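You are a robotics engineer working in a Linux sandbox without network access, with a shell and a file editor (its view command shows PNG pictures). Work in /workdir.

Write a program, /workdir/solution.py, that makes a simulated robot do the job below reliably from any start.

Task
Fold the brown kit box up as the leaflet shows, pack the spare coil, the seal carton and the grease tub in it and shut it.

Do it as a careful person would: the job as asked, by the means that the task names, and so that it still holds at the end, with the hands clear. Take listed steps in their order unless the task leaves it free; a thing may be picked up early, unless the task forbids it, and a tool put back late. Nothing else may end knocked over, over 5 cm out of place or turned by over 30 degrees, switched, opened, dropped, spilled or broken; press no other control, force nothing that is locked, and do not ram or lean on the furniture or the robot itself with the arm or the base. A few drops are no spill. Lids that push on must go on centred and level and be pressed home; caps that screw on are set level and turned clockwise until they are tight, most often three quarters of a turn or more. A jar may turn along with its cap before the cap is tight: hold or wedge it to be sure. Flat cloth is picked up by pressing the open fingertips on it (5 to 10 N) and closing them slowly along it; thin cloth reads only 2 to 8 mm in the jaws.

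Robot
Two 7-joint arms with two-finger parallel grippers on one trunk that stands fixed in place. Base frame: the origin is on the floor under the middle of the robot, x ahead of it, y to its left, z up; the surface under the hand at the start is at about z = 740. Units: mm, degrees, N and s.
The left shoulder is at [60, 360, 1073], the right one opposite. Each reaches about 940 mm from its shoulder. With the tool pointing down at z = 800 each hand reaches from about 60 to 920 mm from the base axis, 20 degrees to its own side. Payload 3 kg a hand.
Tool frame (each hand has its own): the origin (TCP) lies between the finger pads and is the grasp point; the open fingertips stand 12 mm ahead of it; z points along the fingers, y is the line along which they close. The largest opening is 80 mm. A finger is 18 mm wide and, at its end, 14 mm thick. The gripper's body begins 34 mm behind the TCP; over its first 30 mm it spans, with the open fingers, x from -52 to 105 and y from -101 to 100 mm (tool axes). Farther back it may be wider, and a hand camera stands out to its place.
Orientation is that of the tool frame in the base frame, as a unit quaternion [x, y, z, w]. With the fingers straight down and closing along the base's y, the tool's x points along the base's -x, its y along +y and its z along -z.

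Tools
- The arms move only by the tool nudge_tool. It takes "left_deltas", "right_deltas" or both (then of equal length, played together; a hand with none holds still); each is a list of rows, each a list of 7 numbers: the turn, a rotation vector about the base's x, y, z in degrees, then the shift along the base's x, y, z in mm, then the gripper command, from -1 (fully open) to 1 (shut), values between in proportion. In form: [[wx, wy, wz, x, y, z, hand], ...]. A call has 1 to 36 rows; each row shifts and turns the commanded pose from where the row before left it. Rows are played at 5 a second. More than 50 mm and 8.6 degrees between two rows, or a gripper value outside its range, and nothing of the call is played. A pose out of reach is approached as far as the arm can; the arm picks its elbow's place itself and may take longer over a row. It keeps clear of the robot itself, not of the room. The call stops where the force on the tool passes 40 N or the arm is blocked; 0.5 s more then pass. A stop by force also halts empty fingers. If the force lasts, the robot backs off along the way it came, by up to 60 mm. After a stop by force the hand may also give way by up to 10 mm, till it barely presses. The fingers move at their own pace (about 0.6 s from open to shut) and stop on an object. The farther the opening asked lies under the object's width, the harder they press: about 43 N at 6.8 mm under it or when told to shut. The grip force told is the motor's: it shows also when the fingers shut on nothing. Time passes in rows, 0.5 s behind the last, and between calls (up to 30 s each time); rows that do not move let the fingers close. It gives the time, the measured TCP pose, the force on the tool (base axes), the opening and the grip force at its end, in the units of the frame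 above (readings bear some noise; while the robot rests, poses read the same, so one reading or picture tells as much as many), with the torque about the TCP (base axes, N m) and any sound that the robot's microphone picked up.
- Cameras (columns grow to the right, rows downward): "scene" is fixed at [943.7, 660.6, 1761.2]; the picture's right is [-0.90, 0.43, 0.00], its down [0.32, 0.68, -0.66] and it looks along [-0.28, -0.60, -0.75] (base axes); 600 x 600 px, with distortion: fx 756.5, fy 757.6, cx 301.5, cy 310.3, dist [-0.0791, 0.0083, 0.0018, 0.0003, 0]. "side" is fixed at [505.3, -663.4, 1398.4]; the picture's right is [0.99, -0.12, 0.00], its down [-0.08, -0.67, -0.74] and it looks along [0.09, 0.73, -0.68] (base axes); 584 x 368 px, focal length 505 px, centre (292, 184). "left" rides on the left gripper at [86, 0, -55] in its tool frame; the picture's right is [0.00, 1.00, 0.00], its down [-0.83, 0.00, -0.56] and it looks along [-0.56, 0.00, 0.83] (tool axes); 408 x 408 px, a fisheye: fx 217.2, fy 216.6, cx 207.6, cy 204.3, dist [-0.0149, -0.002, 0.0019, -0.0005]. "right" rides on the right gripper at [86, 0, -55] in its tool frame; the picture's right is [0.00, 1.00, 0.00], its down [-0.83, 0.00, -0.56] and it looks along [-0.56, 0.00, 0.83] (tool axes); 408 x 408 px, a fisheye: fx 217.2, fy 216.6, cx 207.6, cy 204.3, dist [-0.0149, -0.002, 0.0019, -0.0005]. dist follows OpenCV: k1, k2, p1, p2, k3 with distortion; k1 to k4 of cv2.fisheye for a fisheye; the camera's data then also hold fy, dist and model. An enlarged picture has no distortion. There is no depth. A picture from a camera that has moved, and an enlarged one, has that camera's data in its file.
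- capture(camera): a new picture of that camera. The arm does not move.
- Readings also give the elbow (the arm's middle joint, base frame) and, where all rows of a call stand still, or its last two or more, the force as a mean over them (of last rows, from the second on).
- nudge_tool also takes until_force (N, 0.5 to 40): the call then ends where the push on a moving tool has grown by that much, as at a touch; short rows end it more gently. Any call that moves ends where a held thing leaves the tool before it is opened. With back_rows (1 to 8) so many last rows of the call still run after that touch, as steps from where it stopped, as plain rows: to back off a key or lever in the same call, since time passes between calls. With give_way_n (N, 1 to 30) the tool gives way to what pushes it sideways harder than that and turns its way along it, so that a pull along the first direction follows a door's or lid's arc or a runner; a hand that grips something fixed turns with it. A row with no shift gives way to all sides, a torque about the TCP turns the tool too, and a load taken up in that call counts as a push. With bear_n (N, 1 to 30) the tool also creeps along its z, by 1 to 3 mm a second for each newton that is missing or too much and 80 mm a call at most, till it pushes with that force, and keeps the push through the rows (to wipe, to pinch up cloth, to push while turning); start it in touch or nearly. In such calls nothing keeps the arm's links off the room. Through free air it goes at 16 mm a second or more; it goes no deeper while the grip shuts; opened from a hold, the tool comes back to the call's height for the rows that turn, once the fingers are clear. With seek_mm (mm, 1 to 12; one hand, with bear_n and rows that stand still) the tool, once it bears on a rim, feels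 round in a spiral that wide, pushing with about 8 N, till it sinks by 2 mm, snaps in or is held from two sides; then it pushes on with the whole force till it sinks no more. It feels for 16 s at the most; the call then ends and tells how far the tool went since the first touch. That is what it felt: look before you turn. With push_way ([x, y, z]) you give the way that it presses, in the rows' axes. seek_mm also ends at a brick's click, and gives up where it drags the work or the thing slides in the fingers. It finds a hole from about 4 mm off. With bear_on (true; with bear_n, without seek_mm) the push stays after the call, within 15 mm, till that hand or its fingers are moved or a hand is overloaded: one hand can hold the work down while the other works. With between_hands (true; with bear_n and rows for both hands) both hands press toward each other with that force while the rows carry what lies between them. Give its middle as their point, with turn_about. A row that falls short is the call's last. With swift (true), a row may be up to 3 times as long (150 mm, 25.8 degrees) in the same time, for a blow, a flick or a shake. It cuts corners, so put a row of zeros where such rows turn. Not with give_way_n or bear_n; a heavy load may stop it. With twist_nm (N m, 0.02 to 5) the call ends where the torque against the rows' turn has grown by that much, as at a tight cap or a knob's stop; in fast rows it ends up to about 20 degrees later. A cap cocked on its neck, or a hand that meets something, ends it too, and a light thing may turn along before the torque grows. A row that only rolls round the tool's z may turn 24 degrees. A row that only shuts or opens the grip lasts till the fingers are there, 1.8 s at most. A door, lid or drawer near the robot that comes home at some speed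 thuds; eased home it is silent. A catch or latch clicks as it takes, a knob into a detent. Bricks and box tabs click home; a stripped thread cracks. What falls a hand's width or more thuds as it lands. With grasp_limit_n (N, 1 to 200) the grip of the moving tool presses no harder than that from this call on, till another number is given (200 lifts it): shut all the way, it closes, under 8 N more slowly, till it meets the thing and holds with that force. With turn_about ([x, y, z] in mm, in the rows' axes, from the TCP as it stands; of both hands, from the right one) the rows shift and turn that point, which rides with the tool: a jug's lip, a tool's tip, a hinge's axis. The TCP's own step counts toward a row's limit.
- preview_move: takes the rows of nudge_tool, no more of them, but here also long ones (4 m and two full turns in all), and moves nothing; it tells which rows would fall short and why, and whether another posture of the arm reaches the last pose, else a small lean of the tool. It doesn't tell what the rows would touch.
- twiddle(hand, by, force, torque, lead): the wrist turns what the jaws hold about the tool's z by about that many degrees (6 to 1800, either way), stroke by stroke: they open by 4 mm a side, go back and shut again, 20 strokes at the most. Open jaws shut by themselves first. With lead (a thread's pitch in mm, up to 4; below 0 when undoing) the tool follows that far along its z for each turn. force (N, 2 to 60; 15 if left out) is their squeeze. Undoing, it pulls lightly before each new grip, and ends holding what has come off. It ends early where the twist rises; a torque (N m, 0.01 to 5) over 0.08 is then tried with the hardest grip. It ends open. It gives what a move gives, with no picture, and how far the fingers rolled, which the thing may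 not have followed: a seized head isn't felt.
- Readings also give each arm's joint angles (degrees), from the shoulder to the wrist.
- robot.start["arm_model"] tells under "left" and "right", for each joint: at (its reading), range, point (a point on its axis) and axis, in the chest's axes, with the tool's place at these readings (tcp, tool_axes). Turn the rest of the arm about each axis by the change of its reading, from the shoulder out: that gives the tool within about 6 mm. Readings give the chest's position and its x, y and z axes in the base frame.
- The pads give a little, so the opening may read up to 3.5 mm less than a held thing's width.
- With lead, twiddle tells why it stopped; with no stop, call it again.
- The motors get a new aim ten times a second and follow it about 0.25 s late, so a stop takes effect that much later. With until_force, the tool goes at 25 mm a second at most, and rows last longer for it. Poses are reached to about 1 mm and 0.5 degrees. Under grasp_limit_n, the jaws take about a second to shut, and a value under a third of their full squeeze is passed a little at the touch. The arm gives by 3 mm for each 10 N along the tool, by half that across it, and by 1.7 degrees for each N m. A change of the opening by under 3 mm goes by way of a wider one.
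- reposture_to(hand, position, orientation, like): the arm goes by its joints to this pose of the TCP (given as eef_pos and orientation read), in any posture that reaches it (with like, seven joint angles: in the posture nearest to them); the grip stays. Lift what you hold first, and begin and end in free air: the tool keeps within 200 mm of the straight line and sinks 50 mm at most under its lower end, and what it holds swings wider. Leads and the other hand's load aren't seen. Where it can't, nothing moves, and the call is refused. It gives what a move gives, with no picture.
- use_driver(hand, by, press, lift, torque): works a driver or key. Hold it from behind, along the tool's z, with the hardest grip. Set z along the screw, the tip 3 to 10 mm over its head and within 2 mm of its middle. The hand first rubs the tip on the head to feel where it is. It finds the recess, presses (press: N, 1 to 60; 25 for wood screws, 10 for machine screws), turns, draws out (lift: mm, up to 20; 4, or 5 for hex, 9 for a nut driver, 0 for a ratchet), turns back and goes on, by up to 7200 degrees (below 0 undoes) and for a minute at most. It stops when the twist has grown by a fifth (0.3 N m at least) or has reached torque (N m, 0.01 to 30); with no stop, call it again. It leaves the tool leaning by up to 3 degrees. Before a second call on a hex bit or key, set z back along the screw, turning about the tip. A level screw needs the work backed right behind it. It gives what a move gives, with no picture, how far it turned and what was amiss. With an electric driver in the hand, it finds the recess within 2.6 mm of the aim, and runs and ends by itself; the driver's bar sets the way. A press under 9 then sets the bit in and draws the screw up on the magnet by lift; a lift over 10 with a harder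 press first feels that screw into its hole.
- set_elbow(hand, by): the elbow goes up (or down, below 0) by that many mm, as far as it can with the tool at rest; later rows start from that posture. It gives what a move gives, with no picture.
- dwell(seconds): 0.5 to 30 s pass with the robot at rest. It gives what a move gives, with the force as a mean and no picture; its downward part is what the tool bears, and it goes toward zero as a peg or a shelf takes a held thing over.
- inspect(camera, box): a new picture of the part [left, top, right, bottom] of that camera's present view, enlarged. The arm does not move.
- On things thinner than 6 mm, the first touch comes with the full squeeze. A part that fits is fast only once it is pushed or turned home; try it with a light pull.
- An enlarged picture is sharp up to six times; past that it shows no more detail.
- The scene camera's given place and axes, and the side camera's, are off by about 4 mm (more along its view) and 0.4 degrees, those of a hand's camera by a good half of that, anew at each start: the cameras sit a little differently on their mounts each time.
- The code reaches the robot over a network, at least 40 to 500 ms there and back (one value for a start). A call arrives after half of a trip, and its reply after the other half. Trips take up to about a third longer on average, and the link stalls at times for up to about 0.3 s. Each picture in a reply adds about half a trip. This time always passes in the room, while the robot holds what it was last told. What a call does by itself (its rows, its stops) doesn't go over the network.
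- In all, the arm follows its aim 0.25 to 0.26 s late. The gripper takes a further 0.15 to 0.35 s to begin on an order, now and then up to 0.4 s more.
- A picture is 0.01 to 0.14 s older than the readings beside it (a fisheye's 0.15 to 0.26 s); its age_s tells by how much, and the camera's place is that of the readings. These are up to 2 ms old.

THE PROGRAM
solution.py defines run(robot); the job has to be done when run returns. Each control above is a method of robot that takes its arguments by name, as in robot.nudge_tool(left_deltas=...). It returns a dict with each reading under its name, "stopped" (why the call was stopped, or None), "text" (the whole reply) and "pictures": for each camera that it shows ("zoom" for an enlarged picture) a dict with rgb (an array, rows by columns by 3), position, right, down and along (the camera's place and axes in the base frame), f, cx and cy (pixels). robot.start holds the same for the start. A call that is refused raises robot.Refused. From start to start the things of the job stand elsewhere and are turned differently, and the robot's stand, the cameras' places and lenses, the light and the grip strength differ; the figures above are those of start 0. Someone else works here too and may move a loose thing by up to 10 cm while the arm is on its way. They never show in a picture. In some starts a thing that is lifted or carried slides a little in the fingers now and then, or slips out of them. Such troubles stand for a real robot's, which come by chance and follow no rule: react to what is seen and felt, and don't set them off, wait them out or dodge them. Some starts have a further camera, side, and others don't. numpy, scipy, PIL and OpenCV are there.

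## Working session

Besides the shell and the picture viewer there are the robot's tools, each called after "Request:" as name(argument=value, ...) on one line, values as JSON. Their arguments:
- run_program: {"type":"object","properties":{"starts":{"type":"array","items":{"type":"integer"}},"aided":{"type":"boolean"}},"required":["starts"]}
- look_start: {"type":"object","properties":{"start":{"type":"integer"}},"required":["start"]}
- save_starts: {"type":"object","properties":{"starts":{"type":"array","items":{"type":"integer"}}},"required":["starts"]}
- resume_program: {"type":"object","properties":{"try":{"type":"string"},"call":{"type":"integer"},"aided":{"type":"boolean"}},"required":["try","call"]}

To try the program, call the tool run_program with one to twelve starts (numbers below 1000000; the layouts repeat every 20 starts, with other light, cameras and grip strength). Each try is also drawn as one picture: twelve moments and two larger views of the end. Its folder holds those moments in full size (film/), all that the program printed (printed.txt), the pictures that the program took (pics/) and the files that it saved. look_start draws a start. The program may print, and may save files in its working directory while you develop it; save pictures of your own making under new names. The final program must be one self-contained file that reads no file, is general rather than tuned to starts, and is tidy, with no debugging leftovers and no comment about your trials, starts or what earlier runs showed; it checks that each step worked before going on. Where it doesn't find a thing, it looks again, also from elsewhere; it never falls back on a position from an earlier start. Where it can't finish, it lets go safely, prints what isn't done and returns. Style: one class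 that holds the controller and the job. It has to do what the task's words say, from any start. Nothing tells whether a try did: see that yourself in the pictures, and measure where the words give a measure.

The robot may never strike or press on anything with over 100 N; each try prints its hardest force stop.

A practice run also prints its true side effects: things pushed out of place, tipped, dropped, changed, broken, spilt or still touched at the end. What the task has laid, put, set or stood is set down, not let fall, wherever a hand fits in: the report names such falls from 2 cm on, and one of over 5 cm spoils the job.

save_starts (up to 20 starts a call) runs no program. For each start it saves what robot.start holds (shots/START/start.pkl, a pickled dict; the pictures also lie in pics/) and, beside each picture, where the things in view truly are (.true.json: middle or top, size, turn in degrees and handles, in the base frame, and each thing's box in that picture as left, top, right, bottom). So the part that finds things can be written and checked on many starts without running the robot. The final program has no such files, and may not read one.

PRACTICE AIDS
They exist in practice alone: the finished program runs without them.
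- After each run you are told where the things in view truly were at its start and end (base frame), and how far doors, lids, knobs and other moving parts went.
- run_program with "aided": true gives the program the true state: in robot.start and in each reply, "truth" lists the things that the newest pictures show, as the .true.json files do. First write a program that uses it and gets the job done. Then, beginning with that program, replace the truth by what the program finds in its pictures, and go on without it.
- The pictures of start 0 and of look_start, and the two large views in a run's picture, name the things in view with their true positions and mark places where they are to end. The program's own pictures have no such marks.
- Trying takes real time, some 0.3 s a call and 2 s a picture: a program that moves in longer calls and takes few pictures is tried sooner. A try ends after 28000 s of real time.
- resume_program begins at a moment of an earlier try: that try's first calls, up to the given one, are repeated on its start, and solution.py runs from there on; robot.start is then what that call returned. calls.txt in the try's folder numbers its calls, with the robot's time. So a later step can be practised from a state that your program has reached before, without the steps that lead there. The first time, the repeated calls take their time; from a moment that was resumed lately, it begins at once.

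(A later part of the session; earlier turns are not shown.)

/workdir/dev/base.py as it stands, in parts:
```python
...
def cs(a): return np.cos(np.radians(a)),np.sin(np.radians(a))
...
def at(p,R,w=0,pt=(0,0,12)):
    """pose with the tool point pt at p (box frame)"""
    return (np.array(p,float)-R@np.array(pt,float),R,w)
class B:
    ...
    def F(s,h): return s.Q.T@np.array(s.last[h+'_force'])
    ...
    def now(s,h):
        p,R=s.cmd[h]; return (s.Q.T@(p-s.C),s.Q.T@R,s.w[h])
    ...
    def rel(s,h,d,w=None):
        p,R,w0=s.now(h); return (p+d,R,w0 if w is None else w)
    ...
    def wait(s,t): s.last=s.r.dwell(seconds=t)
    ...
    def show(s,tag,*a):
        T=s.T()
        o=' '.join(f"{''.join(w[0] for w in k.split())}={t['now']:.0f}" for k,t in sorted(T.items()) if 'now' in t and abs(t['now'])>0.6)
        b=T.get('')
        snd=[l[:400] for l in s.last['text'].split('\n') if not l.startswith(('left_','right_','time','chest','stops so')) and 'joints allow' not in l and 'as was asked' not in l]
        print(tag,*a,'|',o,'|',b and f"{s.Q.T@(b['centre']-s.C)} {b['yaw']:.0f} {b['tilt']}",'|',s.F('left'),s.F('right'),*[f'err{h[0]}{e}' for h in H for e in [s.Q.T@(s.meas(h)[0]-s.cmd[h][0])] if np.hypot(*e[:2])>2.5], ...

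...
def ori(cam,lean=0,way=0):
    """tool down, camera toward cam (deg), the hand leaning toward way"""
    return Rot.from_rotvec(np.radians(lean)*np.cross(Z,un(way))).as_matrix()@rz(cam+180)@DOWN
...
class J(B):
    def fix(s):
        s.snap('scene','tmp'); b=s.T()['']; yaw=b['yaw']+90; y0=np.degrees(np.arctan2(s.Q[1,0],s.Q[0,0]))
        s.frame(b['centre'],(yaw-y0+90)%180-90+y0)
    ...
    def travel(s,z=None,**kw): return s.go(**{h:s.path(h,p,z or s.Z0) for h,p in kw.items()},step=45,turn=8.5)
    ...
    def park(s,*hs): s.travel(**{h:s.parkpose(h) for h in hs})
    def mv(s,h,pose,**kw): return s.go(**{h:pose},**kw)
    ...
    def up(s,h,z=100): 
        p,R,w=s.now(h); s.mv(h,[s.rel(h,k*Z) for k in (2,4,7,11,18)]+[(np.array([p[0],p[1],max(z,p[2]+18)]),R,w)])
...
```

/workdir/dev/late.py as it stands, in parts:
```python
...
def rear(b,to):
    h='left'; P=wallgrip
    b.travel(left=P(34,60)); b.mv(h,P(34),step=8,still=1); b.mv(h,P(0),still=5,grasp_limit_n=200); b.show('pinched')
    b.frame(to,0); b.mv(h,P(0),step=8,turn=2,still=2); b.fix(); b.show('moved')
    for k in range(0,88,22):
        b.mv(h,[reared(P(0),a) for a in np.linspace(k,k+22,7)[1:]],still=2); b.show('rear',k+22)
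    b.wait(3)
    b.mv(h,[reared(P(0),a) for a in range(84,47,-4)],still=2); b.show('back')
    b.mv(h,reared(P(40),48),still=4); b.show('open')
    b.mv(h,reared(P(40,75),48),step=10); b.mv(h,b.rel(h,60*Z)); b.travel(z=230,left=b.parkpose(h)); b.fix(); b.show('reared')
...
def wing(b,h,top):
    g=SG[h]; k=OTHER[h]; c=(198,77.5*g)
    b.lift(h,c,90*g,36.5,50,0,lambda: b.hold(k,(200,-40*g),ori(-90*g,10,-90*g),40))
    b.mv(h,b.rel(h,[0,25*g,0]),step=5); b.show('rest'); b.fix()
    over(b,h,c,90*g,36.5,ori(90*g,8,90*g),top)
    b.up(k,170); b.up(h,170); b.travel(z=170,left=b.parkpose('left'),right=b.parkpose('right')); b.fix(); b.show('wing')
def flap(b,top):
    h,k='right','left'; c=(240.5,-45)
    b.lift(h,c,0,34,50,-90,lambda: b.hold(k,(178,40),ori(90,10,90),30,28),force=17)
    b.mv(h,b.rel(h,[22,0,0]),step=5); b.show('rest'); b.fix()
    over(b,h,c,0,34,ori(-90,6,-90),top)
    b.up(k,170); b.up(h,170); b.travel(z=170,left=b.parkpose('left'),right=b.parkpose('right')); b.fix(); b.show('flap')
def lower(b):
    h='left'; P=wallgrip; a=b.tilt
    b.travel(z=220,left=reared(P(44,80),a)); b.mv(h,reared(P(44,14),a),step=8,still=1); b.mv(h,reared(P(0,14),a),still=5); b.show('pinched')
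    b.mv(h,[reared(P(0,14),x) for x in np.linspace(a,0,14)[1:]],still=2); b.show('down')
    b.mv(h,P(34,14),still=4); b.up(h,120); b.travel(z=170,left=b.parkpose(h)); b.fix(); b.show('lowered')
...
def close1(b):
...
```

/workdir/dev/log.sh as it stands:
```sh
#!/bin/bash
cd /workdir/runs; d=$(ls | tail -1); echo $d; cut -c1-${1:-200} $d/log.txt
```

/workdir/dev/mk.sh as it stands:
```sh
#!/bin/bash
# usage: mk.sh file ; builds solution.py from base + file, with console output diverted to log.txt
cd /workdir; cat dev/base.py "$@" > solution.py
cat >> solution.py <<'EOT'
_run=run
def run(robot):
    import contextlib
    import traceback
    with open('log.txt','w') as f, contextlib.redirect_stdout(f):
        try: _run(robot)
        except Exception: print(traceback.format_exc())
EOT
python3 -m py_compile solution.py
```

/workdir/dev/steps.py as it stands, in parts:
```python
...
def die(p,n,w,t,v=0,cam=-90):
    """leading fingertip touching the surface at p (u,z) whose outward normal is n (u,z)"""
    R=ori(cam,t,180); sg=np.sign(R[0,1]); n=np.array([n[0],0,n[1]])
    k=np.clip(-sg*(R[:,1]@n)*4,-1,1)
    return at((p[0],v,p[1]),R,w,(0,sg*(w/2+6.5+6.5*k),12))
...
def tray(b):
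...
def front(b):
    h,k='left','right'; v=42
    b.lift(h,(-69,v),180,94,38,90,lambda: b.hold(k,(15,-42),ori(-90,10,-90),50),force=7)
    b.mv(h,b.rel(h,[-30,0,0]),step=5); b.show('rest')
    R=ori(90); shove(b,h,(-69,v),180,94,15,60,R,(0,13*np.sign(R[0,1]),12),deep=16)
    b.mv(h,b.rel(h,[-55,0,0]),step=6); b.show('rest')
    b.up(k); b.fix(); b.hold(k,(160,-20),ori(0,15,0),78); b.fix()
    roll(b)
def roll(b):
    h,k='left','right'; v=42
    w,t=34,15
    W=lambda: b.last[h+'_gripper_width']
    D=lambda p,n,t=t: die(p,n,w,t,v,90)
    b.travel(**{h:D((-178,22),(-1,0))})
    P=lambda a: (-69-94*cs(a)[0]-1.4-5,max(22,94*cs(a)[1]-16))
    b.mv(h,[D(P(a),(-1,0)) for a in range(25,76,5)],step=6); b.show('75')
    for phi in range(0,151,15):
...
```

```bash
cd /workdir; dev/log.sh 260
```

```text
036_start20
resumed | ls=90 rbe=87 rfe=88 rs=91 | [0. 0. 2.] -97 0 | [ 1.2  0.  -0.7] [-0.1  0.3  0.5] taken
pinched | bw=-1 fw=8 iw=25 lbe=86 lfe=39 ls=78 rbe=86 rfe=87 rs=91 wt=60 | [48.   2.9  3. ] -97 1 | [-1.7  0.7  1.9] [-0.4 -0.  -0.1]
moved | fw=8 iw=24 lbe=86 lfe=39 ls=77 rbe=86 rfe=87 rs=91 wt=60 | [0. 0. 2.] -90 0 | [0.7 0.  1.4] [0.3 0.5 0.3]
rear 22 | bw=10 fw=20 iw=23 lbe=86 lfe=46 ls=66 l=2 rbe=86 rfe=87 rs=91 wt=57 | [53.  3. 18.] -90 12 | [ 0.1 -0.1  2.1] [-0.7 -0.9 -1. ]
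rear 44 | bw=27 fw=28 iw=23 lbe=86 lfe=54 ls=61 rbe=86 rfe=87 rs=91 wt=55 | [64.  4. 32.] -90 27 | [-0.2 -0.2  3.7] [0.  1.  1.4]
rear 66 | bw=33 fw=52 iw=22 lbe=86 lfe=74 ls=50 l=2 rbe=86 rfe=88 rs=91 wt=48 | [80.  4. 43.] -90 35 | [0.7 0.5 2. ] [ 0.  -0.6  0.7]
!! [ 55.5  42.4 135.6] 8 | bw=35 fw=74 iw=17 lbe=86 lfe=93 ls=44 l=5 rbe=86 rfe=89 rs=90 wt=40 | [87.  5. 50.] -90 40 | [0.2 1.3 1. ] [ 0.3 -0.2 -0.5] left hand out of reach, approached as far as the arm can: row 5 (row 5: the arm is stretched; short by 9.0 mm
rear 88 | bw=35 fw=74 iw=17 lbe=86 lfe=93 ls=44 l=5 rbe=86 rfe=89 rs=90 wt=40 | [87.  5. 50.] -90 40 | [0.2 1.3 1. ] [ 0.3 -0.2 -0.5] left hand out of reach, approached as far as the arm can: row 5 (row 5: the arm is stretched; short by 9.0 mm and 4.0 degrees)
!! [ 55.4  42.2 135.3] 12 | bw=34 fw=77 iw=16 lbe=86 lfe=96 ls=43 l=6 rbe=86 rfe=89 rs=90 wt=39 | [86.  5. 50.] -90 39 | [ 0.9 -0.5  2.3] [-0.4 -0.4  0.4] left hand out of reach, approached as far as the arm can: row 1 (row 1: the arm is stretched; short by 10
back | bw=34 fw=77 iw=16 lbe=86 lfe=96 ls=43 l=6 rbe=86 rfe=89 rs=90 wt=39 | [86.  5. 50.] -90 39 | [ 0.9 -0.5  2.3] [-0.4 -0.4  0.4] left hand out of reach, approached as far as the arm can: row 1 (row 1: the arm is stretched; short by 10.0 mm and 4.0 degrees
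open | bw=13 fw=36 iw=28 lbe=86 lfe=79 ls=67 l=-1 rbe=86 rfe=88 rs=90 wt=46 | [86. 15.  1.] -94 0 | [-0.4  0.   0.1] [0.1 0.  0.3]
reared | lfe=79 ls=67 rfe=88 rs=90 | [0. 0. 1.] -94 0 | [-0.6  0.4 -0.2] [ 0.1 -0.1 -0.3]
edge 31.4 0.4 6 | bw=11 lbe=86 ls=67 rbe=86 rfe=88 rs=90 | [ 3.1 -0.8 15. ] -93 11 | [-8.7  3.2 22. ] [-0.7 -5.6  0.4]
lift 6:6/-1 14:6/-3 22:7/-3 30:8/-0 38:8/0 46:7/2 50:6/3 | bw=11 lbe=86 ls=67 rbe=86 rfe=88 rlw=57 rs=90 | [ 4.1 -0.7 15. ] -93 11 | [-6.8  3.5 22.1] [-0.3 -6.   2.9]
rest | bw=11 lbe=86 ls=67 rbe=86 rfe=88 rlw=26 rs=90 | [ 4.1 -0.7 15. ] -93 11 | [-6.3  2.7 22.1] [0.5 0.9 0.2]
90 | bw=11 lbe=86 ls=67 rbe=86 rfe=88 rlw=83 rs=90 | [ 1.3 -0.  15. ] -93 11 | [-5.7  2.7 22.1] [-0.8 -5.6  4.8]
160 | bw=11 lbe=86 ls=67 rbe=86 rfe=88 rlw=155 rs=90 | [ 1.3 -0.  15. ] -93 11 | [-5.5  2.8 21.2] [-0.9 -2.2  2.8]
rel | bw=11 lbe=86 ls=67 rbe=86 rfe=88 rlw=92 rs=90 | [ 1.3 -0.  15. ] -93 11 | [-6.3  2.7 22.3] [0.6 0.1 0.2]
wing | lfe=79 ls=67 rfe=88 rs=90 | [0. 0. 1.] -93 0 | [0.2 0.2 1.2] [0.3 0.  0.7]
edge 31.6 0.4 7 | bw=11 lbe=86 ls=67 rbe=86 rfe=88 rlw=92 rs=90 | [ 2.   0.1 14. ] -94 11 | [-4.5  8.9  2.3] [-5.8 -4.2 24.4] errl[ 0.2  3.9 -0.5]
lift 6:9/-1 14:7/-3 22:11/-0 30:10/1 38:9/2 46:8/3 50:7/1 | bw=11 lbe=86 lfe=79 llw=54 ls=67 rbe=86 rlw=92 rs=90 | [ 3.   0.2 14. ] -94 11 | [-2.1  6.7  1.4] [-5.  -4.5 24.5] errl[1.2 2.9 0.2]
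rest | bw=11 lbe=86 llw=25 ls=67 rbe=86 rfe=88 rlw=92 rs=90 | [ 3.   0.2 14. ] -94 11 | [ 0.  -0.1 -0.8] [-4.9 -4.5 24.2]
90 | bw=11 lbe=86 llw=83 ls=67 rbe=86 rfe=88 rlw=92 rs=90 | [ 1.3  0.  14. ] -94 11 | [ 1.1  4.6 -1.9] [-4.3 -3.9 25.1] errl[ 0.7  2.7 -1. ]
160 | bw=11 lbe=86 llw=160 ls=68 rbe=86 rfe=88 rlw=92 rs=90 | [ 1.3  0.  14. ] -94 11 | [1.  3.3 1.9] [-3.3 -4.6 24.6]
rel | bw=11 lbe=86 llw=94 ls=68 rbe=86 rfe=88 rlw=92 rs=90 | [ 1.3  0.  14. ] -94 11 | [0.2 0.  0.6] [-2.9 -5.  24.5]
wing | lfe=79 ls=68 rfe=88 rs=90 | [0. 0. 1.] -94 0 | [0.4 0.1 0.3] [-0.1 -0.9  1. ]
!! [275.5 -57.3 157.9] 15 | bw=11 llw=94 rbe=86 rlw=92 | [0. 0. 1.] -94 0 | [0.1 0.  0.1] [ 0.7 -0.2  0.1] right hand out of reach, approached as far as the arm can: row 11 (row 11: the arm is stretched; short by 22.0 mm and 0.0 degrees)
Traceback (most recent call last):
  File "solution.py", line 336, in run
    try: _run(robot)
         ~~~~^^^^^^^
  File "solution.py", line 330, in run
    wing(b,'right',160); wing(b,'left',160); flap(b,160); lower(b); close1(b)
                                             ~~~~^^^^^^^
  File "solution.py", line 302, in flap
    b.lift(h,c,0,34,50,-90,lambda: b.hold(k,(178,40),ori(90,10,90),30,28),force=17)
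    ~~~~~~^^^^^^^^^^^^^^^^^^^^^^^^^^^^^^^^^^^^^^^^^^^^^^^^^^^^^^^^^^^^^^^^^^^^^^^^^
  File "solution.py", line 145, in lift
    s.travel(**{h:A(L+6,14)})
    ~~~~~~~~^^^^^^^^^^^^^^^^^
  File "solution.py", line 116, in travel
    def travel(s,z=None,**kw): return s.go(**{h:s.path(h,p,z or s.Z0) for h,p in kw.items()},step=45,turn=8.5)
                                      ~~~~^^^^^^^^^^^^^^^^^^^^^^^^^^^^^^^^^^^^^^^^^^^^^^^^^^^^^^^^^^^^^^^^^^^^
  File "solution.py", line 61, in go
    if bad and 'as was asked' not in (s.last['stopped'] or '') and 'held thing' not in (s.last['stopped'] or ''): s.show('!!',*[s.P(h) for h in t],N); s.bad+=1; assert s.bad<3
                                                                                                                                                                        ^^^^^^^
AssertionError
```

```bash
cd /workdir; python3 - <<'E'
s=open('dev/steps.py').read()
i=s.index('def roll(b)')
s=s[:i]+'''def diepose(phi,v,w=34):
    t=15 if phi<=105 else (150-phi)/3
    R=ori(90,t,180); sg=np.sign(R[0,1]); outer=phi<90-t
    r=22-(phi-75)/25+13*outer
    a=min(phi,80); n=np.array(cs(180-phi))
    p=np.array([-69,44.9])+6.1*np.array(cs(90-a))+r*np.array(cs(90-phi))+1.4*n
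    return at((p[0],v,p[1]),R,w,(0,sg*(w/2+13*outer),12))
def roll(b):
    h,k='left','right'; v=42
    w,t=34,15
    W=lambda: b.last[h+'_gripper_width']
    D=lambda p,n,t=t: die(p,n,w,t,v,90)
    b.travel(**{h:D((-178,22),(-1,0))})
    P=lambda a: (-69-94*cs(a)[0]-1.4-5,max(22,94*cs(a)[1]-12))
    b.mv(h,[D(P(a),(-1,0)) for a in range(25,76,5)],step=6)
    for p0 in (0,60,90,120):
        b.mv(h,[diepose(x,v) for x in range(p0,p0+(61 if p0==0 else 31),10)],step=3,still=2); b.show('die',p0,b.P(h))
    b.mv(h,at((-64,v,18),ori(90),w),step=2,still=2); b.show('down',b.P(h))
    b.up(k); b.park(k)
    b.mv(h,at((-64,v,10),ori(90),w),step=1,still=2)
    for w in (20,0,0):
        b.mv(h,at((-64,v,10),ori(90),w),still=4)
    for i in range(12):
        b.show('pinch',W())
        if W()<10.5: break
        b.wait(3)
    b.mv(h,b.now(h),still=3,grasp_limit_n=20)
    for i in range(4):
        b.mv(h,b.rel(h,-2.5*Z),step=.5,still=2); b.show('push',b.P(h),W())
        if b.F(h)[2]>26: break
    b.mv(h,b.rel(h,0*Z,30),still=4); b.fix(); b.show('open')
'''
open('dev/steps.py','w').write(s)
s=open('dev/late.py').read()
s=s.replace("    b.travel(left=P(34,60)); b.mv(h,P(34),step=8,still=1)","    b.mv(h,P(30),step=4,still=1)")
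s=s.replace("90*g,36.5,50","90*g,34,50").replace("90*g,36.5,ori","90*g,35,ori")
open('dev/late.py','w').write(s)
E
cat > dev/e.py <<'E'
def run(robot):
    import os; print(os.getcwd())
    b=J(robot); tray(b); front(b)
    rear(b,[410,-20]); b.Z0=170
    wing(b,'right',155); wing(b,'left',155); flap(b,160); lower(b); close1(b)
E
dev/mk.sh dev/steps.py dev/late.py dev/e.py
```

```text
(no output)
```

Request:
run_program(starts=[0,20], aided=true)

```text
start 0: the program ran to its end; ended at 844 s after 397 calls; force stops 1, the hardest at 40 N; side effects: kit box front is still touched; kit box flap is still touched; picture: runs/037_start0/film.png
truly, at the start (base frame, mm): brown kit box middle [551.0, -33.0, 741.0], turned -101.0 degrees; spare coil middle [527.0, 181.0, 754.0], turned 120.0 degrees; brown kit box inside top [553.0, -34.0, 743.0], turned -101.0 degrees; seal carton middle [693.0, 196.0, 753.0], turned 73.0 degrees; grease tub middle [635.0, -268.0, 754.0], turned 151.0 degrees; brown kit box right side middle [530.0, -134.0, 741.0], turned to 0.0 degrees (shut 90.0, open 0.0); brown kit box right back ear middle [619.0, -152.0, 741.0], turned to 0.0 degrees (shut 90.0, open 0.0); brown kit box right front ear middle [440.0, -116.0, 741.0], turned to -0.0 degrees (shut 90.0, open 0.0); brown kit box right lid wing middle [708.0, -160.0, 741.0], turned to 0.0 degrees (shut 90.0, open 0.0); locating ring middle [538.0, 402.0, 745.0], turned 90.0 degrees; sprue bush middle [628.0, 407.0, 761.0], turned -90.0 degrees; brown kit box left front ear middle [481.0, 86.0, 741.0], turned to -0.0 degrees (shut 90.0, open 0.0); brown kit box back wall middle [640.0, -51.0, 741.0], turned to -0.0 degrees (shut 90.0, open 0.0); brown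 kit box left side middle [572.0, 68.0, 741.0], turned to 0.0 degrees (shut 90.0, open 0.0); spacer block middle [443.0, 457.0, 757.0], turned -90.0 degrees; lifting eye middle [688.0, 407.0, 773.0], turned -90.0 degrees
truly, at the end (base frame, mm): brown kit box middle [243.0, -4.0, 685.0], turned -94.0 degrees; spare coil middle [527.0, 181.0, 754.0], turned 120.0 degrees; brown kit box inside top [244.0, -4.0, 687.0], turned -94.0 degrees; seal carton middle [693.0, 196.0, 753.0], turned 73.0 degrees; grease tub middle [635.0, -268.0, 754.0], turned 151.0 degrees; brown kit box lid middle [393.0, -19.0, 766.0], turned to -11.6 degrees (shut 90.0, open 0.0); brown kit box lid flap middle [430.0, -24.0, 810.0], turned to 116.5 degrees (shut 90.0, open 0.0); brown kit box right lid wing middle [380.0, -97.0, 777.0], turned to 87.2 degrees (shut 90.0, open 0.0); brown kit box left lid wing middle [392.0, 58.0, 784.0], turned to 88.9 degrees (shut 90.0, open 0.0); brown kit box back wall middle [325.0, -12.0, 714.0], turned to 34.6 degrees (shut 90.0, open 0.0); brown kit box left back ear middle [309.0, 47.0, 722.0], turned to 85.3 degrees (shut 90.0, open 0.0); brown kit box right back ear middle [301.0, -68.0, 717.0], turned to 84.4 degrees (shut 90.0, open 0.0); brown kit box left side middle [245.0, 76.0, 710.0], turned to 90.0 degrees (shut 90.0, open 0.0); brown kit box left front ear middle [178.0, 55.0, 696.0], turned to 89.7 degrees (shut 90.0, open 0.0); brown kit box wall top middle [170.0, 0.0, 714.0], turned to 88.7 degrees (shut 90.0, open 0.0); brown kit box right side middle [233.0, -86.0, 702.0], turned to 89.1 degrees (shut 90.0, open 0.0)
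truly, parts that move: brown kit box right side turns from 90 (shut) to 0 (open) degrees: 0 at the start, 0 to 157 on the way, 89.1 at the end; brown kit box right back ear turns from 90 (shut) to 0 (open) degrees: 0 at the start, -66.8 to 147 on the way, 84.4 at the end; brown kit box right front ear turns from 90 (shut) to 0 (open) degrees: -0 at the start, -62.8 to 155.1 on the way, 89.5 at the end; brown kit box right lid wing turns from 90 (shut) to 0 (open) degrees: 0 at the start, 0 to 150.6 on the way, 87.2 at the end; brown kit box left front ear turns from 90 (shut) to 0 (open) degrees: -0 at the start, -63.1 to 143.7 on the way, 89.7 at the end; brown kit box back wall turns from 90 (shut) to 0 (open) degrees: -0 at the start, -1.2 to 86.3 on the way, 34.6 at the end; brown kit box left side turns from 90 (shut) to 0 (open) degrees: 0 at the start, 0 to 156.8 on the way, 90 at the end; brown kit box left back ear turns from 90 (shut) to 0 (open) degrees: 0 at the start, -66.3 to 148.1 on the way, 85.3 at the end

start 20: the program ran to its end; ended at 779 s after 385 calls; force stops 0; side effects: kit box lid is still touched; picture: runs/037_start20/film.png
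truly, at the start (base frame, mm): brown kit box middle [551.0, -33.0, 741.0], turned -101.0 degrees; spare coil middle [527.0, 181.0, 754.0], turned 120.0 degrees; brown kit box inside top [553.0, -34.0, 743.0], turned -101.0 degrees; seal carton middle [693.0, 196.0, 753.0], turned 73.0 degrees; grease tub middle [635.0, -268.0, 754.0], turned 151.0 degrees; sprue bush middle [628.0, 407.0, 761.0], turned -90.0 degrees; lifting eye middle [688.0, 407.0, 773.0], turned -90.0 degrees; brown kit box right side middle [530.0, -134.0, 741.0], turned to 0.0 degrees (shut 90.0, open 0.0); brown kit box right back ear middle [619.0, -152.0, 741.0], turned to 0.0 degrees (shut 90.0, open 0.0); brown kit box right front ear middle [440.0, -116.0, 741.0], turned to -0.0 degrees (shut 90.0, open 0.0); locating ring middle [538.0, 402.0, 745.0], turned 90.0 degrees; guide pillar middle [628.0, 467.0, 761.0], turned -90.0 degrees; return spring middle [688.0, 467.0, 769.0], turned -90.0 degrees; pin holder middle [658.0, 467.0, 754.0], turned -90.0 degrees; brown kit box left side middle [572.0, 68.0, 741.0], turned to 0.0 degrees (shut 90.0, open 0.0); core insert middle [538.0, 465.0, 751.0], turned -90.0 degrees
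truly, at the end (base frame, mm): brown kit box middle [380.0, -18.0, 742.0], turned -94.0 degrees; spare coil middle [527.0, 181.0, 754.0], turned 120.0 degrees; brown kit box inside top [381.0, -19.0, 744.0], turned -94.0 degrees; seal carton middle [693.0, 196.0, 753.0], turned 73.0 degrees; grease tub middle [635.0, -268.0, 754.0], turned 151.0 degrees; brown kit box lid middle [398.0, -20.0, 831.0], turned to 44.6 degrees (shut 90.0, open 0.0); brown kit box right lid wing middle [380.0, -101.0, 821.0], turned to 73.0 degrees (shut 90.0, open 0.0); brown kit box lid flap middle [334.0, -16.0, 879.0], turned to 24.4 degrees (shut 90.0, open 0.0); brown kit box left front ear middle [317.0, 41.0, 761.0], turned to 89.5 degrees (shut 90.0, open 0.0); brown kit box wall top middle [312.0, -14.0, 783.0], turned to 82.1 degrees (shut 90.0, open 0.0); brown kit box back wall middle [447.0, -24.0, 767.0], turned to 90.8 degrees (shut 90.0, open 0.0); brown kit box right back ear middle [438.0, -81.0, 767.0], turned to 93.2 degrees (shut 90.0, open 0.0); brown kit box left lid wing middle [391.0, 58.0, 822.0], turned to 90.3 degrees (shut 90.0, open 0.0); brown kit box front wall middle [310.0, -13.0, 761.0], turned to 89.4 degrees (shut 90.0, open 0.0); brown kit box inner wall middle [317.0, -14.0, 762.0], turned to 96.9 degrees (shut 90.0, open 0.0); brown kit box right side middle [373.0, -100.0, 764.0], turned to 88.2 degrees (shut 90.0, open 0.0)
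truly, parts that move: brown kit box right side turns from 90 (shut) to 0 (open) degrees: 0 at the start, -0.1 to 156.6 on the way, 88.2 at the end; brown kit box right back ear turns from 90 (shut) to 0 (open) degrees: 0 at the start, -65.4 to 147.5 on the way, 93.2 at the end; brown kit box right front ear turns from 90 (shut) to 0 (open) degrees: -0 at the start, -62.8 to 154.4 on the way, 89.5 at the end; brown kit box left side turns from 90 (shut) to 0 (open) degrees: 0 at the start, 0 to 157.1 on the way, 89.9 at the end; brown kit box left front ear turns from 90 (shut) to 0 (open) degrees: -0 at the start, -63.8 to 151.4 on the way, 89.5 at the end; brown kit box back wall turns from 90 (shut) to 0 (open) degrees: -0 at the start, -0.9 to 91.2 on the way, 90.8 at the end; brown kit box left back ear turns from 90 (shut) to 0 (open) degrees: 0 at the start, -67 to 149.5 on the way, 85.4 at the end; brown kit box lid turns from 90 (shut) to 0 (open) degrees: 0 at the start, -0.2 to 44.6 on the way, 44.6 at the end
```

```bash
cd /workdir; for d in $(ls runs | tail -2); do echo $d; head -1 runs/$d/log.txt; grep -A100 '^die' runs/$d/log.txt | sed -E 's/ (lbe|rbe)=8[0-9]//g; s/ (lfe|rfe|ls|rs)=(89|90)//g' | cut -c1-200; done
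```

```text
037_start0
/workdir/runs/037_start0
die 0 [-63.3  43.9  60.3] | fw=91 iw=12 lfe=97 ls=84 rbe=79 rfe=96 wt=45 | [1.  0.1 1. ] -95 0 | [-3.5 -0.5  2.1] [-1.5 -2.8 23.1]
die 60 [-57.2  43.7  44.8] | fw=91 iw=12 lfe=99 ls=86 rbe=79 rfe=99 wt=73 | [1.  0.1 1. ] -95 0 | [0.5 0.5 4.4] [-1.9 -2.6 22.3]
die 90 [-60.3  43.7  36.4] | fw=87 iw=12 lfe=91 rbe=79 wt=98 | [1.  0.1 1. ] -95 0 | [ 2.7 -1.   4.5] [-1.8 -2.5 22.7]
die 120 [-64.9  43.7  32.4] | bw=-1 fw=88 iw=35 l=1 rbe=79 wt=98 | [1.  0.1 2. ] -95 0 | [ 8.1 -1.1  3.9] [-2.1 -2.9 23.6] errl[4.3 1.7 2.2]
down [-62.1  44.   19.8] | fw=88 iw=50 rbe=79 wt=98 | [1.  0.1 2. ] -95 0 | [2.6 0.6 3.6] [-2.1 -3.1 21.6] errl[1.8 1.9 1.8]
pinch 8.9 | fw=90 iw=108 rbe=79 wt=72 | [ 3.1 -0.7  2. ] -95 0 | [ 0.6 -0.7  3.1] [-0.4  0.1  0.5]
push [-62.7  42.9  12.9] 9.0 | fw=90 iw=108 rbe=79 wt=72 | [ 3.1 -0.7  2. ] -95 0 | [-1.8  1.4 12.5] [-0.4 -0.9 -0.9]
push [-62.2  42.6  12.6] 9.0 | fw=90 iw=106 rbe=79 wt=74 | [ 3.1 -0.7  2. ] -95 0 | [-4.3  1.5 19.1] [-0.6  0.3  0.1]
push [-62.   42.4  11.6] 9.2 | fw=90 iw=100 rbe=79 wt=80 | [ 4.1 -0.6  2. ] -95 0 | [-5.2  4.5 25.1] [0.4 0.9 0.4] heard: click, click
push [-62.   42.3  11.1] 9.2 | fw=90 iw=100 rbe=79 wt=80 | [ 4.2 -1.6  2. ] -95 0 | [-3.7  1.4 26.6] [0.2 0.2 0. ]
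open | fw=89 iw=99 rbe=79 wt=80 | [0. 0. 1.] -95 0 | [ 0.1  0.  -0.1] [0.3 0.7 0.6]
pinched | fw=90 iw=100 rbe=79 wt=80 | [1.  0.1 2. ] -95 0 | [-0.  -0.8 -0.1] [0.3 0.1 0.1]
moved | fw=90 iw=100 rbe=79 wt=80 | [0. 0. 2.] -90 0 | [ 0.6 -0.9 -0.8] [-0.5  0.1  0.5]
rear 22 | bw=13 fw=90 iw=100 l=7 rbe=79 wt=81 | [ 8.  0. 30.] -90 20 | [-1.7 -0.3  1.9] [-0.4  0.5  0.2]
rear 44 | bw=34 fw=90 iw=99 l=7 wt=81 | [25.  0. 52.] -89 41 | [0.6 0.2 2.1] [-0.5  0.  -0.4]
rear 66 | bw=61 fw=90 iw=100 l=3 wt=81 | [45.  0. 66.] -90 64 | [0.2 0.1 3. ] [-0.3  0.5  0.6]
rear 88 | bw=86 fw=90 iw=100 wt=80 | [70.  0. 71.] -90 87 | [1.1 0.8 2.8] [-0.2 -0.7  0.3]
back | bw=48 fw=90 iw=100 wt=80 | [23. -1. 53.] -90 48 | [-0.5 -0.5  0.6] [0.5 0.3 1. ]
open | bw=40 fw=89 iw=99 wt=80 | [17. -1. 46.] -90 40 | [-0.5  0.3  0.7] [ 0.4  0.5 -0.2]
reared | wt=80 | [16.1  0.  46. ] -90 40 | [-0.9 -0.1 -0.7] [0.2 0.3 0.3]
edge 32.3 0.4 9 | bw=40 iw=99 wt=80 | [16.1  1.  46. ] -90 40 | [-7.3  3.9 23.1] [ -0.6 -12.1   3.4] errr[ 0.6 -6.4 -0.1]
lift 6:14/-0 14:9/-2 22:12/-2 30:15/1 38:10/2 46:10/4 50:9/6 | bw=40 rlw=49 wt=80 | [16.1  1.  46. ] -90 40 | [-7.1  3.3 22.7] [-2.2 -9.3  5.5] errr[ 1.1 -4.8  0.3]
rest | bw=40 iw=99 rlw=22 wt=80 | [16.1  1.  46. ] -90 40 | [-6.   4.7 23.2] [-0.4  0.6 -0.1]
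90 | bw=40 rlw=80 wt=80 | [16.1  0.  46. ] -90 40 | [-6.   3.2 22.8] [ 0.2 -5.3  1.6] errr[ 0.1 -3.4  1.6]
155 | bw=40 rlw=150 wt=80 | [16.1  0.  46. ] -90 40 | [-5.9  4.  23.4] [ 0.  -1.8  2.6]
rel | bw=40 rlw=88 wt=80 | [17.1  0.  46. ] -90 40 | [-6.5  3.5 23.8] [-0.7 -1.  -0.3]
wing | | [15.4  0.  45. ] -90 39 | [ 0.8  0.  -0.5] [-0.6  0.1  0.4]
edge 35.2 0.4 7 | bw=39 rlw=88 wt=80 | [17.4  1.  45. ] -90 39 | [-3.6 13.9  2.1] [-5.9 -6.  23.5] errl[0.8 5.1 0. ]
lift 6:14/-1 14:10/-3 22:11/-1 30:10/0 38:11/2 46:9/4 50:8/2 | bw=39 llw=53 rlw=88 wt=80 | [17.4  1.  45. ] -90 39 | [1.3 8.5 1.8] [-4.2 -5.4 23.6] errl[0.7 2.5 2.3]
rest | bw=39 llw=24 rlw=88 wt=80 | [17.4  1.  45. ] -90 39 | [-0.9  0.7 -0.5] [-3.3 -6.  23.9]
90 | bw=39 llw=86 rlw=88 wt=80 | [15.4  0.  45. ] -90 39 | [-0.5  5.1 -1.4] [-5.5 -4.1 24.1]
155 | bw=39 llw=151 rlw=88 wt=80 | [15.4  0.  45. ] -90 39 | [1.3 3.  2.9] [-4.7 -4.9 24. ]
rel | bw=39 llw=89 rlw=88 wt=80 | [15.4  0.  45. ] -90 39 | [-1.4  0.1 -0.5] [-4.6 -5.  22.7]
wing | | [15.4  0.  45. ] -90 39 | [ 0.3 -1.   0.5] [-0.1  0.5  0. ] errr[ 3.  -0.7  0. ]
edge 32.0 0.5 9 | bw=39 llw=89 lf=3 rlw=88 wt=80 | [14.4  2.  45. ] -91 39 | [-10.7   5.6  28.1] [16.  -2.3  1. ] errr[ 5.3 -3.4  1.6]
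lift 6:12/-1 14:13/-1 22:12/1 30:12/2 38:10/2 46:7/3 50:7/5 | bw=39 llw=89 lf=56 rlw=88 wt=80 | [14.4  2.  45. ] -91 39 | [-9.7  4.  27.4] [ 7.2 -4.8  4.6] errl[ 0.1 -2.6 11.5] errr[ 2.4 -3.2  3. ]
rest | bw=39 llw=89 lf=27 rlw=88 wt=80 | [14.4  2.  45. ] -91 39 | [-8.6  3.8 26.9] [-0.2 -0.8  0.7] errl[ 0.2 -2.6 11.5]
90 | bw=39 llw=89 lf=90 rlw=88 wt=80 | [15.4 -0.  45. ] -91 39 | [-9.3  3.6 26.6] [ 3.8  0.7 -0.7] errl[ 0.4 -2.7 11.5]
160 | bw=39 llw=89 lf=151 rlw=88 wt=80 | [16.4  0.  45. ] -91 39 | [-7.4  3.5 27. ] [ 6.6 -0.7  3.1] errl[ 0.5 -2.7 11.5]
rel | bw=39 llw=89 lf=89 rlw=88 wt=80 | [16.4  0.  45. ] -91 39 | [-7.2  1.8 25.6] [-0.5 -0.4 -0.8] errl[ 0.7 -3.  11.3]
flap | | [15.4  0.  45. ] -91 39 | [-0.4 -0.2  0.5] [-0.3  0.1 -0.1]
pinched | bw=39 fw=90 iw=100 llw=89 wt=81 | [15.4  0.  45. ] -91 39 | [-0.5 -0.4  1.4] [ 0.4 -0.1  0.2]
down | bw=38 fw=90 iw=100 llw=89 wt=81 | [0.4 0.7 2. ] -91 0 | [-0.5  0.1 -0.3] [-0.2 -1.  -0.8]
lowered | llw=89 rlw=88 | [0. 0. 1.] -91 0 | [-0.1 -0.5 -0.1] [-0.3 -0.9 -0.1]
held | bw=38 fw=91 iw=94 rfe=91 wt=85 | [0.1 0.  4. ] -91 3 | [-3.8  1.7 20.5] [ 1.4 -0.4  0.5]
!! [205.2 -23.3 106.7] 16 | fw=89 iw=90 llw=89 lf=91 rlw=88 wt=89 | [-6.9 -2.1  1. ] -92 0 | [ 0.6  0.3 -0.2] [ 0.6 -1.1 -1.4] stopped in row 16 (left hand): the force on the tool passed its limit at 
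bw | fw=89 iw=90 lf=89 rlw=88 wt=89 | [-54.9   1.    1. ] -92 0 | [ 0.8 -0.6 -1.6] [-0.7 -0.3  1.1]
lid 10 | fw=89 iw=90 lf=89 rlw=88 wt=89 | [-54.9   1.    1. ] -92 0 | [-0.3 -0.1 -0.1] [ 0.  -0.6 -1.1]
lid 20 | fw=89 iw=90 lf=89 rlw=88 wt=89 | [-54.9   1.    1. ] -92 0 | [-1.5 -0.1 -0.8] [-0.7  0.6 -0.8]
lid 30 | fw=89 iw=90 lf=89 rlw=88 wt=89 | [-54.9   1.    1. ] -92 0 | [-0.2 -0.   0.1] [ 0.4  0.2 -0.2]
lid 40 | bw=36 fw=89 iw=90 lf=89 rlw=88 wt=89 | [-74.    2.7   1. ] -93 0 | [-0.5  0.3 -0.2] [ 0.  -0.5 -0.4]
lid 50 | bw=36 fw=89 iw=90 lf=89 rlw=88 wt=89 | [-96.    3.3   1. ] -93 1 | [0.1 0.6 0.8] [-0.2  1.7  0.3]
free | bw=36 fw=89 iw=90 llw=89 lf=89 rlw=88 wt=89 | [-96.    3.3   1. ] -93 0 | [ 0.3 -0.9 -0.2] [-0.3  0.6 -0.2]
lid 55 | bw=36 iw=90 llw=89 lf=89 rlw=88 wt=89 | [-106.     4.1   -6. ] -93 8 | [-0.2 -0.8  0.3] [ 0.2 -0.5 -0.6]
lid 60 | bw=35 iw=90 llw=89 lf=89 rlw=88 wt=89 | [-105.     4.2   -8. ] -93 11 | [-0.3  1.2 -0.5] [-0.1 -0.5  1.1]
lid 65 | bw=35 iw=90 llw=89 lf=89 rlw=88 wt=89 | [-108.     4.1   -9. ] -93 12 | [ 0.1 -0.7 -0.5] [-0.4  0.3 -0.1]
lid 70 | bw=35 iw=90 llw=89 lf=89 rlw=88 wt=89 | [-118.     2.9   -8. ] -92 8 | [-0.2  0.7 -0.4] [-0.2 -1.1  0.4]
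lid 75 | bw=36 iw=90 llw=89 l=-4 lf=86 rlw=87 wt=89 | [-171.1    9.   -56. ] -94 10 | [-0.   0.2  0.4] [-0.   0.5  0.9]
lid 80 | bw=36 iw=90 llw=89 l=-8 lf=92 rlw=87 wt=89 | [-171.1    9.   -56. ] -94 11 | [0.4 0.7 0.7] [-1.   0.5  1.4]
lid 85 | bw=36 iw=90 llw=89 l=-10 lf=103 rlw=87 wt=89 | [-171.1    8.   -56. ] -94 11 | [ 0.7 -0.1  0.8] [0.2 0.3 0.8]
lid 90 | bw=35 llw=89 l=-12 lf=116 rlw=87 wt=89 | [-171.1    8.   -55. ] -94 12 | [ 0.5  1.1 -0.6] [-0.   1.3  1.9]
037_start20
/workdir/runs/037_start20
die 0 [-63.1  42.5  58.8] | fw=91 iw=12 lfe=98 ls=83 rfe=100 wt=48 | [0.9 1.1 2. ] -98 0 | [-3.3 -1.2  0.5] [-1.7 -1.9 21.8]
die 60 [-57.8  42.6  45.6] | fw=91 iw=18 lfe=100 ls=84 rfe=102 wt=66 | [0.9 1.1 1. ] -98 0 | [-5.5  0.   6.7] [-0.6 -2.2 22.3]
die 90 [-60.9  42.5  34.8] | fw=89 iw=28 lfe=92 rfe=92 wt=88 | [0.9 1.1 1. ] -98 0 | [ 2.  -0.5  4.2] [-1.1 -3.1 21.4]
die 120 [-65.6  42.5  31.8] | bw=-1 fw=88 iw=38 l=1 wt=97 | [0.9 1.1 2. ] -98 0 | [ 7.4 -1.4  4.2] [-2.7 -3.6 23. ] errl[3.5 0.5 1.6]
down [-61.7  42.3  19.4] | fw=88 iw=50 wt=98 | [0.9 1.1 2. ] -98 0 | [ 1.6 -0.1  3.9] [-1.7 -1.5 21.7]
pinch 9.1 | fw=90 iw=110 wt=70 | [1.9 1.2 2. ] -97 0 | [-1.5  0.8  2.6] [-0.   1.  -0.5]
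push [-64.3  42.    9.3] 9.3 | fw=90 iw=109 wt=71 | [1.9 1.2 2. ] -97 0 | [-0.6  0.6  6.2] [-0.  -0.6  0.2]
push [-64.2  42.    9.3] 9.3 | fw=90 iw=109 wt=72 | [2.  0.2 2. ] -97 0 | [-3.5  1.2 15.4] [-0.1  0.2 -0.4]
push [-64.   41.9   8.8] 9.3 | fw=90 iw=105 wt=76 | [2.  0.2 2. ] -97 0 | [-5.6  1.2 18.6] [ 0.6 -0.6  0.5]
push [-63.4  41.7   8.2] 9.4 | fw=90 iw=100 wt=80 | [2.  0.2 2. ] -97 0 | [-5.8  2.9 24.7] [ 0.  -0.1 -0.1] heard: click, click
open | fw=89 iw=99 wt=80 | [0. 0. 2.] -97 0 | [ 0.  -0.4  0.3] [ 0.5 -0.5  0.7]
pinched | fw=90 iw=100 wt=81 | [0. 0. 2.] -97 0 | [ 0.4 -0.1 -0.4] [ 0.8  0.3 -0.5]
moved | fw=90 iw=100 wt=81 | [0. 0. 2.] -90 0 | [-1.  -0.8 -0.3] [-0.2  0.1 -0.7]
rear 22 | bw=13 fw=90 iw=100 l=7 wt=81 | [ 7.  0. 31.] -90 20 | [ 0.1 -0.6  1.3] [ 0.2 -0.2 -1. ]
rear 44 | bw=34 fw=90 iw=99 l=7 wt=81 | [24.  0. 52.] -90 41 | [-0.1 -0.8  2. ] [0.2 0.5 0.5]
rear 66 | bw=61 fw=90 iw=99 l=2 wt=81 | [45. -1. 65.] -90 64 | [ 0.4 -0.2  1.9] [ 0.2 -0.4  0.1]
rear 88 | bw=86 fw=90 iw=100 wt=81 | [71. -1. 70.] -90 86 | [ 1.3 -1.3  4.1] [ 0.3  0.1 -0.4]
back | bw=48 fw=90 iw=100 wt=81 | [24. -1. 53.] -90 48 | [0.3 0.3 0.8] [-0.5 -0.7 -0.3]
open | bw=40 fw=89 iw=99 wt=80 | [18. -1. 46.] -90 40 | [ 0.  -0.3 -0.8] [0.5 0.2 0.6]
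reared | wt=80 | [16.1  0.  46. ] -90 40 | [-0.9  0.3  0.9] [0.1 0.5 0. ]
edge 33.2 0.4 7 | bw=40 iw=99 wt=80 | [17.1  0.  46. ] -90 40 | [-5.3  4.  22.3] [ -3.  -13.1   3.7] errr[ 0.9 -4.8  0.1]
lift 6:11/-1 14:8/-2 22:12/-1 30:11/-0 38:9/0 46:8/3 50:8/3 | bw=40 rlw=51 wt=80 | [17.1  1.  46. ] -90 40 | [-4.8  4.6 22.2] [-1.3 -8.2  3.2] errr[ 1.1 -3.4  0.9]
rest | bw=40 iw=98 rlw=23 wt=80 | [17.1  1.  46. ] -90 40 | [-6.9  5.4 22.9] [-0.1  0.3 -0.3]
90 | bw=40 rlw=83 wt=80 | [16.1  0.  46. ] -90 40 | [-6.1  4.7 23.3] [ 0.5 -5.4  0.5]
155 | bw=40 rlw=133 wt=80 | [16.1  0.  46. ] -90 40 | [-5.5  3.3 23. ] [ 0.6 -2.5  2.6] errr[-0.1 -6.   7.6]
rel | bw=40 rlw=78 wt=80 | [16.1  0.  46. ] -90 40 | [-5.   3.4 23.1] [0.7 0.  0.3] errr[-1.2 -3.9  4.6]
wing | | [16.1  0.  46. ] -90 40 | [-0.3 -0.9  0. ] [-0.3 -0.5 -0.2]
edge 34.8 0.2 7 | bw=40 rlw=78 wt=80 | [16.1  0.  46. ] -90 40 | [-2.2 12.8  3.3] [-5.7 -4.9 24.8] errl[0.6 5.7 0.3]
lift 6:12/-2 14:11/-2 22:12/-1 30:9/-1 38:11/2 46:8/4 50:7/2 | bw=40 llw=52 rlw=78 wt=80 | [17.1  0.  46. ] -90 40 | [1.  6.6 2.4] [-6.4 -7.1 26.5] errl[1.4 3.6 1.7]
rest | bw=40 llw=24 rlw=78 wt=80 | [17.1  0.  46. ] -90 40 | [-0.4 -0.4  0. ] [-4.5 -6.4 25.6]
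90 | bw=40 llw=85 rlw=78 wt=80 | [16.1  1.  46. ] -90 40 | [-0.2  5.   0.4] [-5.7 -6.7 26.4] errl[1.2 2.4 0.2]
155 | bw=40 llw=154 rlw=78 wt=80 | [16.1  1.  46. ] -90 40 | [-0.6  2.6  2.4] [-5.7 -6.2 26. ]
rel | bw=40 llw=90 rlw=78 wt=80 | [16.1  1.  46. ] -90 40 | [ 0.   0.6 -0.9] [-4.7 -5.7 26.2]
wing | wt=80 | [16.1  0.  46. ] -90 40 | [0.1 0.6 0.6] [-0.4  0.1  0.6] errl[ 2.9 -0.5  0.6]
edge 31.8 0.5 11 | bw=40 iw=98 llw=90 lf=4 rlw=78 wt=80 | [15.1  2.  46. ] -91 40 | [-10.    4.   25.9] [16.1 -3.2  0.3] errr[ 5.7 -2.7  2.5]
lift 6:12/-0 14:12/-1 22:12/1 30:9/2 38:9/2 46:9/3 50:6/3 | bw=40 iw=98 llw=90 lf=56 rlw=78 wt=80 | [15.1  2.  46. ] -91 40 | [-7.7  3.7 26.2] [ 6.2 -4.8  3.1] errr[ 3.2 -2.1  3.2]
rest | bw=40 iw=98 llw=90 lf=26 rlw=78 wt=80 | [15.1  2.  46. ] -91 40 | [-7.5  2.8 25.8] [-0.7  0.1  0.2]
90 | bw=40 iw=98 llw=90 lf=88 rlw=78 wt=80 | [16.1  0.  46. ] -91 40 | [-8.5  3.4 25. ] [ 2.4 -0.7  1.7]
160 | bw=40 iw=98 llw=90 lf=138 rlw=78 wt=80 | [16.1  0.  46. ] -91 40 | [-8.5  3.2 26.7] [ 7.4 -0.1 12.8] errr[3.7 0.3 7.5]
rel | bw=40 iw=98 llw=90 lf=138 rlw=78 wt=80 | [16.1  0.  46. ] -91 40 | [-8.3  3.2 26.3] [-0.1 -0.8 -0.1]
flap | rlw=78 | [15.4 -0.  45. ] -91 39 | [-0.1 -0.3  0. ] [ 0.5  0.5 -0.4]
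pinched | bw=39 fw=90 iw=100 llw=90 wt=81 | [16.4  0.  45. ] -91 39 | [0.1 0.5 0.4] [ 0.1 -0.1 -0.2]
down | bw=38 fw=90 iw=100 llw=90 wt=81 | [-0.6  0.7  2. ] -91 0 | [-0.8  0.2 -0.3] [ 0.3  0.2 -1.3]
lowered | llw=90 rlw=78 | [0. 0. 1.] -91 0 | [-0.4  0.2  0.7] [-0.2 -0.2 -0.7]
held | bw=38 fw=91 iw=98 wt=81 | [ 0.2 -0.   6. ] -91 4 | [-4.3  2.  19.7] [0.1 0.1 0.5]
bw | bw=78 fw=91 iw=98 llw=90 l=5 lf=82 rlw=78 wt=81 | [ 2.2 -1.  10. ] -91 9 | [-6.2  0.5 16.1] [-0.4 -0.1 -0.3] errl[-2.5 -2.2  5.4]
lid 10 | bw=86 fw=91 iw=98 llw=90 l=6 lf=82 rlw=78 wt=81 | [ 2.2 -1.  11. ] -91 9 | [-6.7 -0.2 16.5] [0.5 0.6 0.2] errl[-2.4 -2.3  5.4]
lid 20 | bw=91 fw=91 iw=98 llw=90 l=10 lf=82 rlw=78 wt=81 | [ 3.2 -0.9 11. ] -91 9 | [-5.3 -0.1 16.4] [ 1.5 -0.2  0.4] errl[-2.2 -2.3  5.4]
lid 30 | bw=91 fw=91 iw=98 llw=90 l=24 lf=82 rlw=78 wt=81 | [ 3.2 -0.9 10. ] -91 9 | [-4.4  0.1 17.2] [-0.2 -0.   2.4] errl[-1.7 -2.1  5.6]
lid 40 | bw=91 fw=89 iw=98 llw=90 l=32 lf=75 rlw=78 wt=81 | [ 2.2 -1.   9. ] -91 8 | [-8.5  1.5 16.4] [11.4 -1.4  8.7] errl[-2.7 -2.   5.6] errr[4.6 0.2 3.7]
lid 50 | bw=91 fw=89 iw=98 llw=90 l=37 lf=56 rlw=78 wt=81 | [-2.8 -3.1  5. ] -92 4 | [-20.2   4.4  17.2] [27.1 -3.4 11.3] errl[-6.3 -2.5  6.1] errr[12.3 -1.6  5.3]
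free | bw=91 fw=89 iw=97 llw=90 l=38 lf=24 rbe=90 rlw=78 wt=82 | [-23.8  -0.4   1. ] -94 0 | [-0.2  1.3  0.4] [ 0.  -0.5  1.8]
lid 55 | bw=91 fw=89 iw=97 llw=90 l=41 lf=24 rbe=90 rlw=78 wt=82 | [-29.8  -0.5   1. ] -94 0 | [ 1.3  0.1 -0.5] [0.6 0.6 1.2]
lid 60 | bw=91 fw=89 iw=97 llw=90 l=44 lf=24 rbe=90 rlw=77 wt=82 | [-31.8   0.4   2. ] -94 1 | [ 0.  -0.4  0.2] [2.4 0.7 8. ]
lid 65 | bw=91 fw=89 iw=97 llw=90 l=45 lf=24 rbe=93 rlw=73 rs=88 wt=82 | [-32.8   0.4   2. ] -94 3 | [-0.2  0.3  0.8] [ 5.8  0.5 20.7] errr[3.7 0.9 6.4]
```

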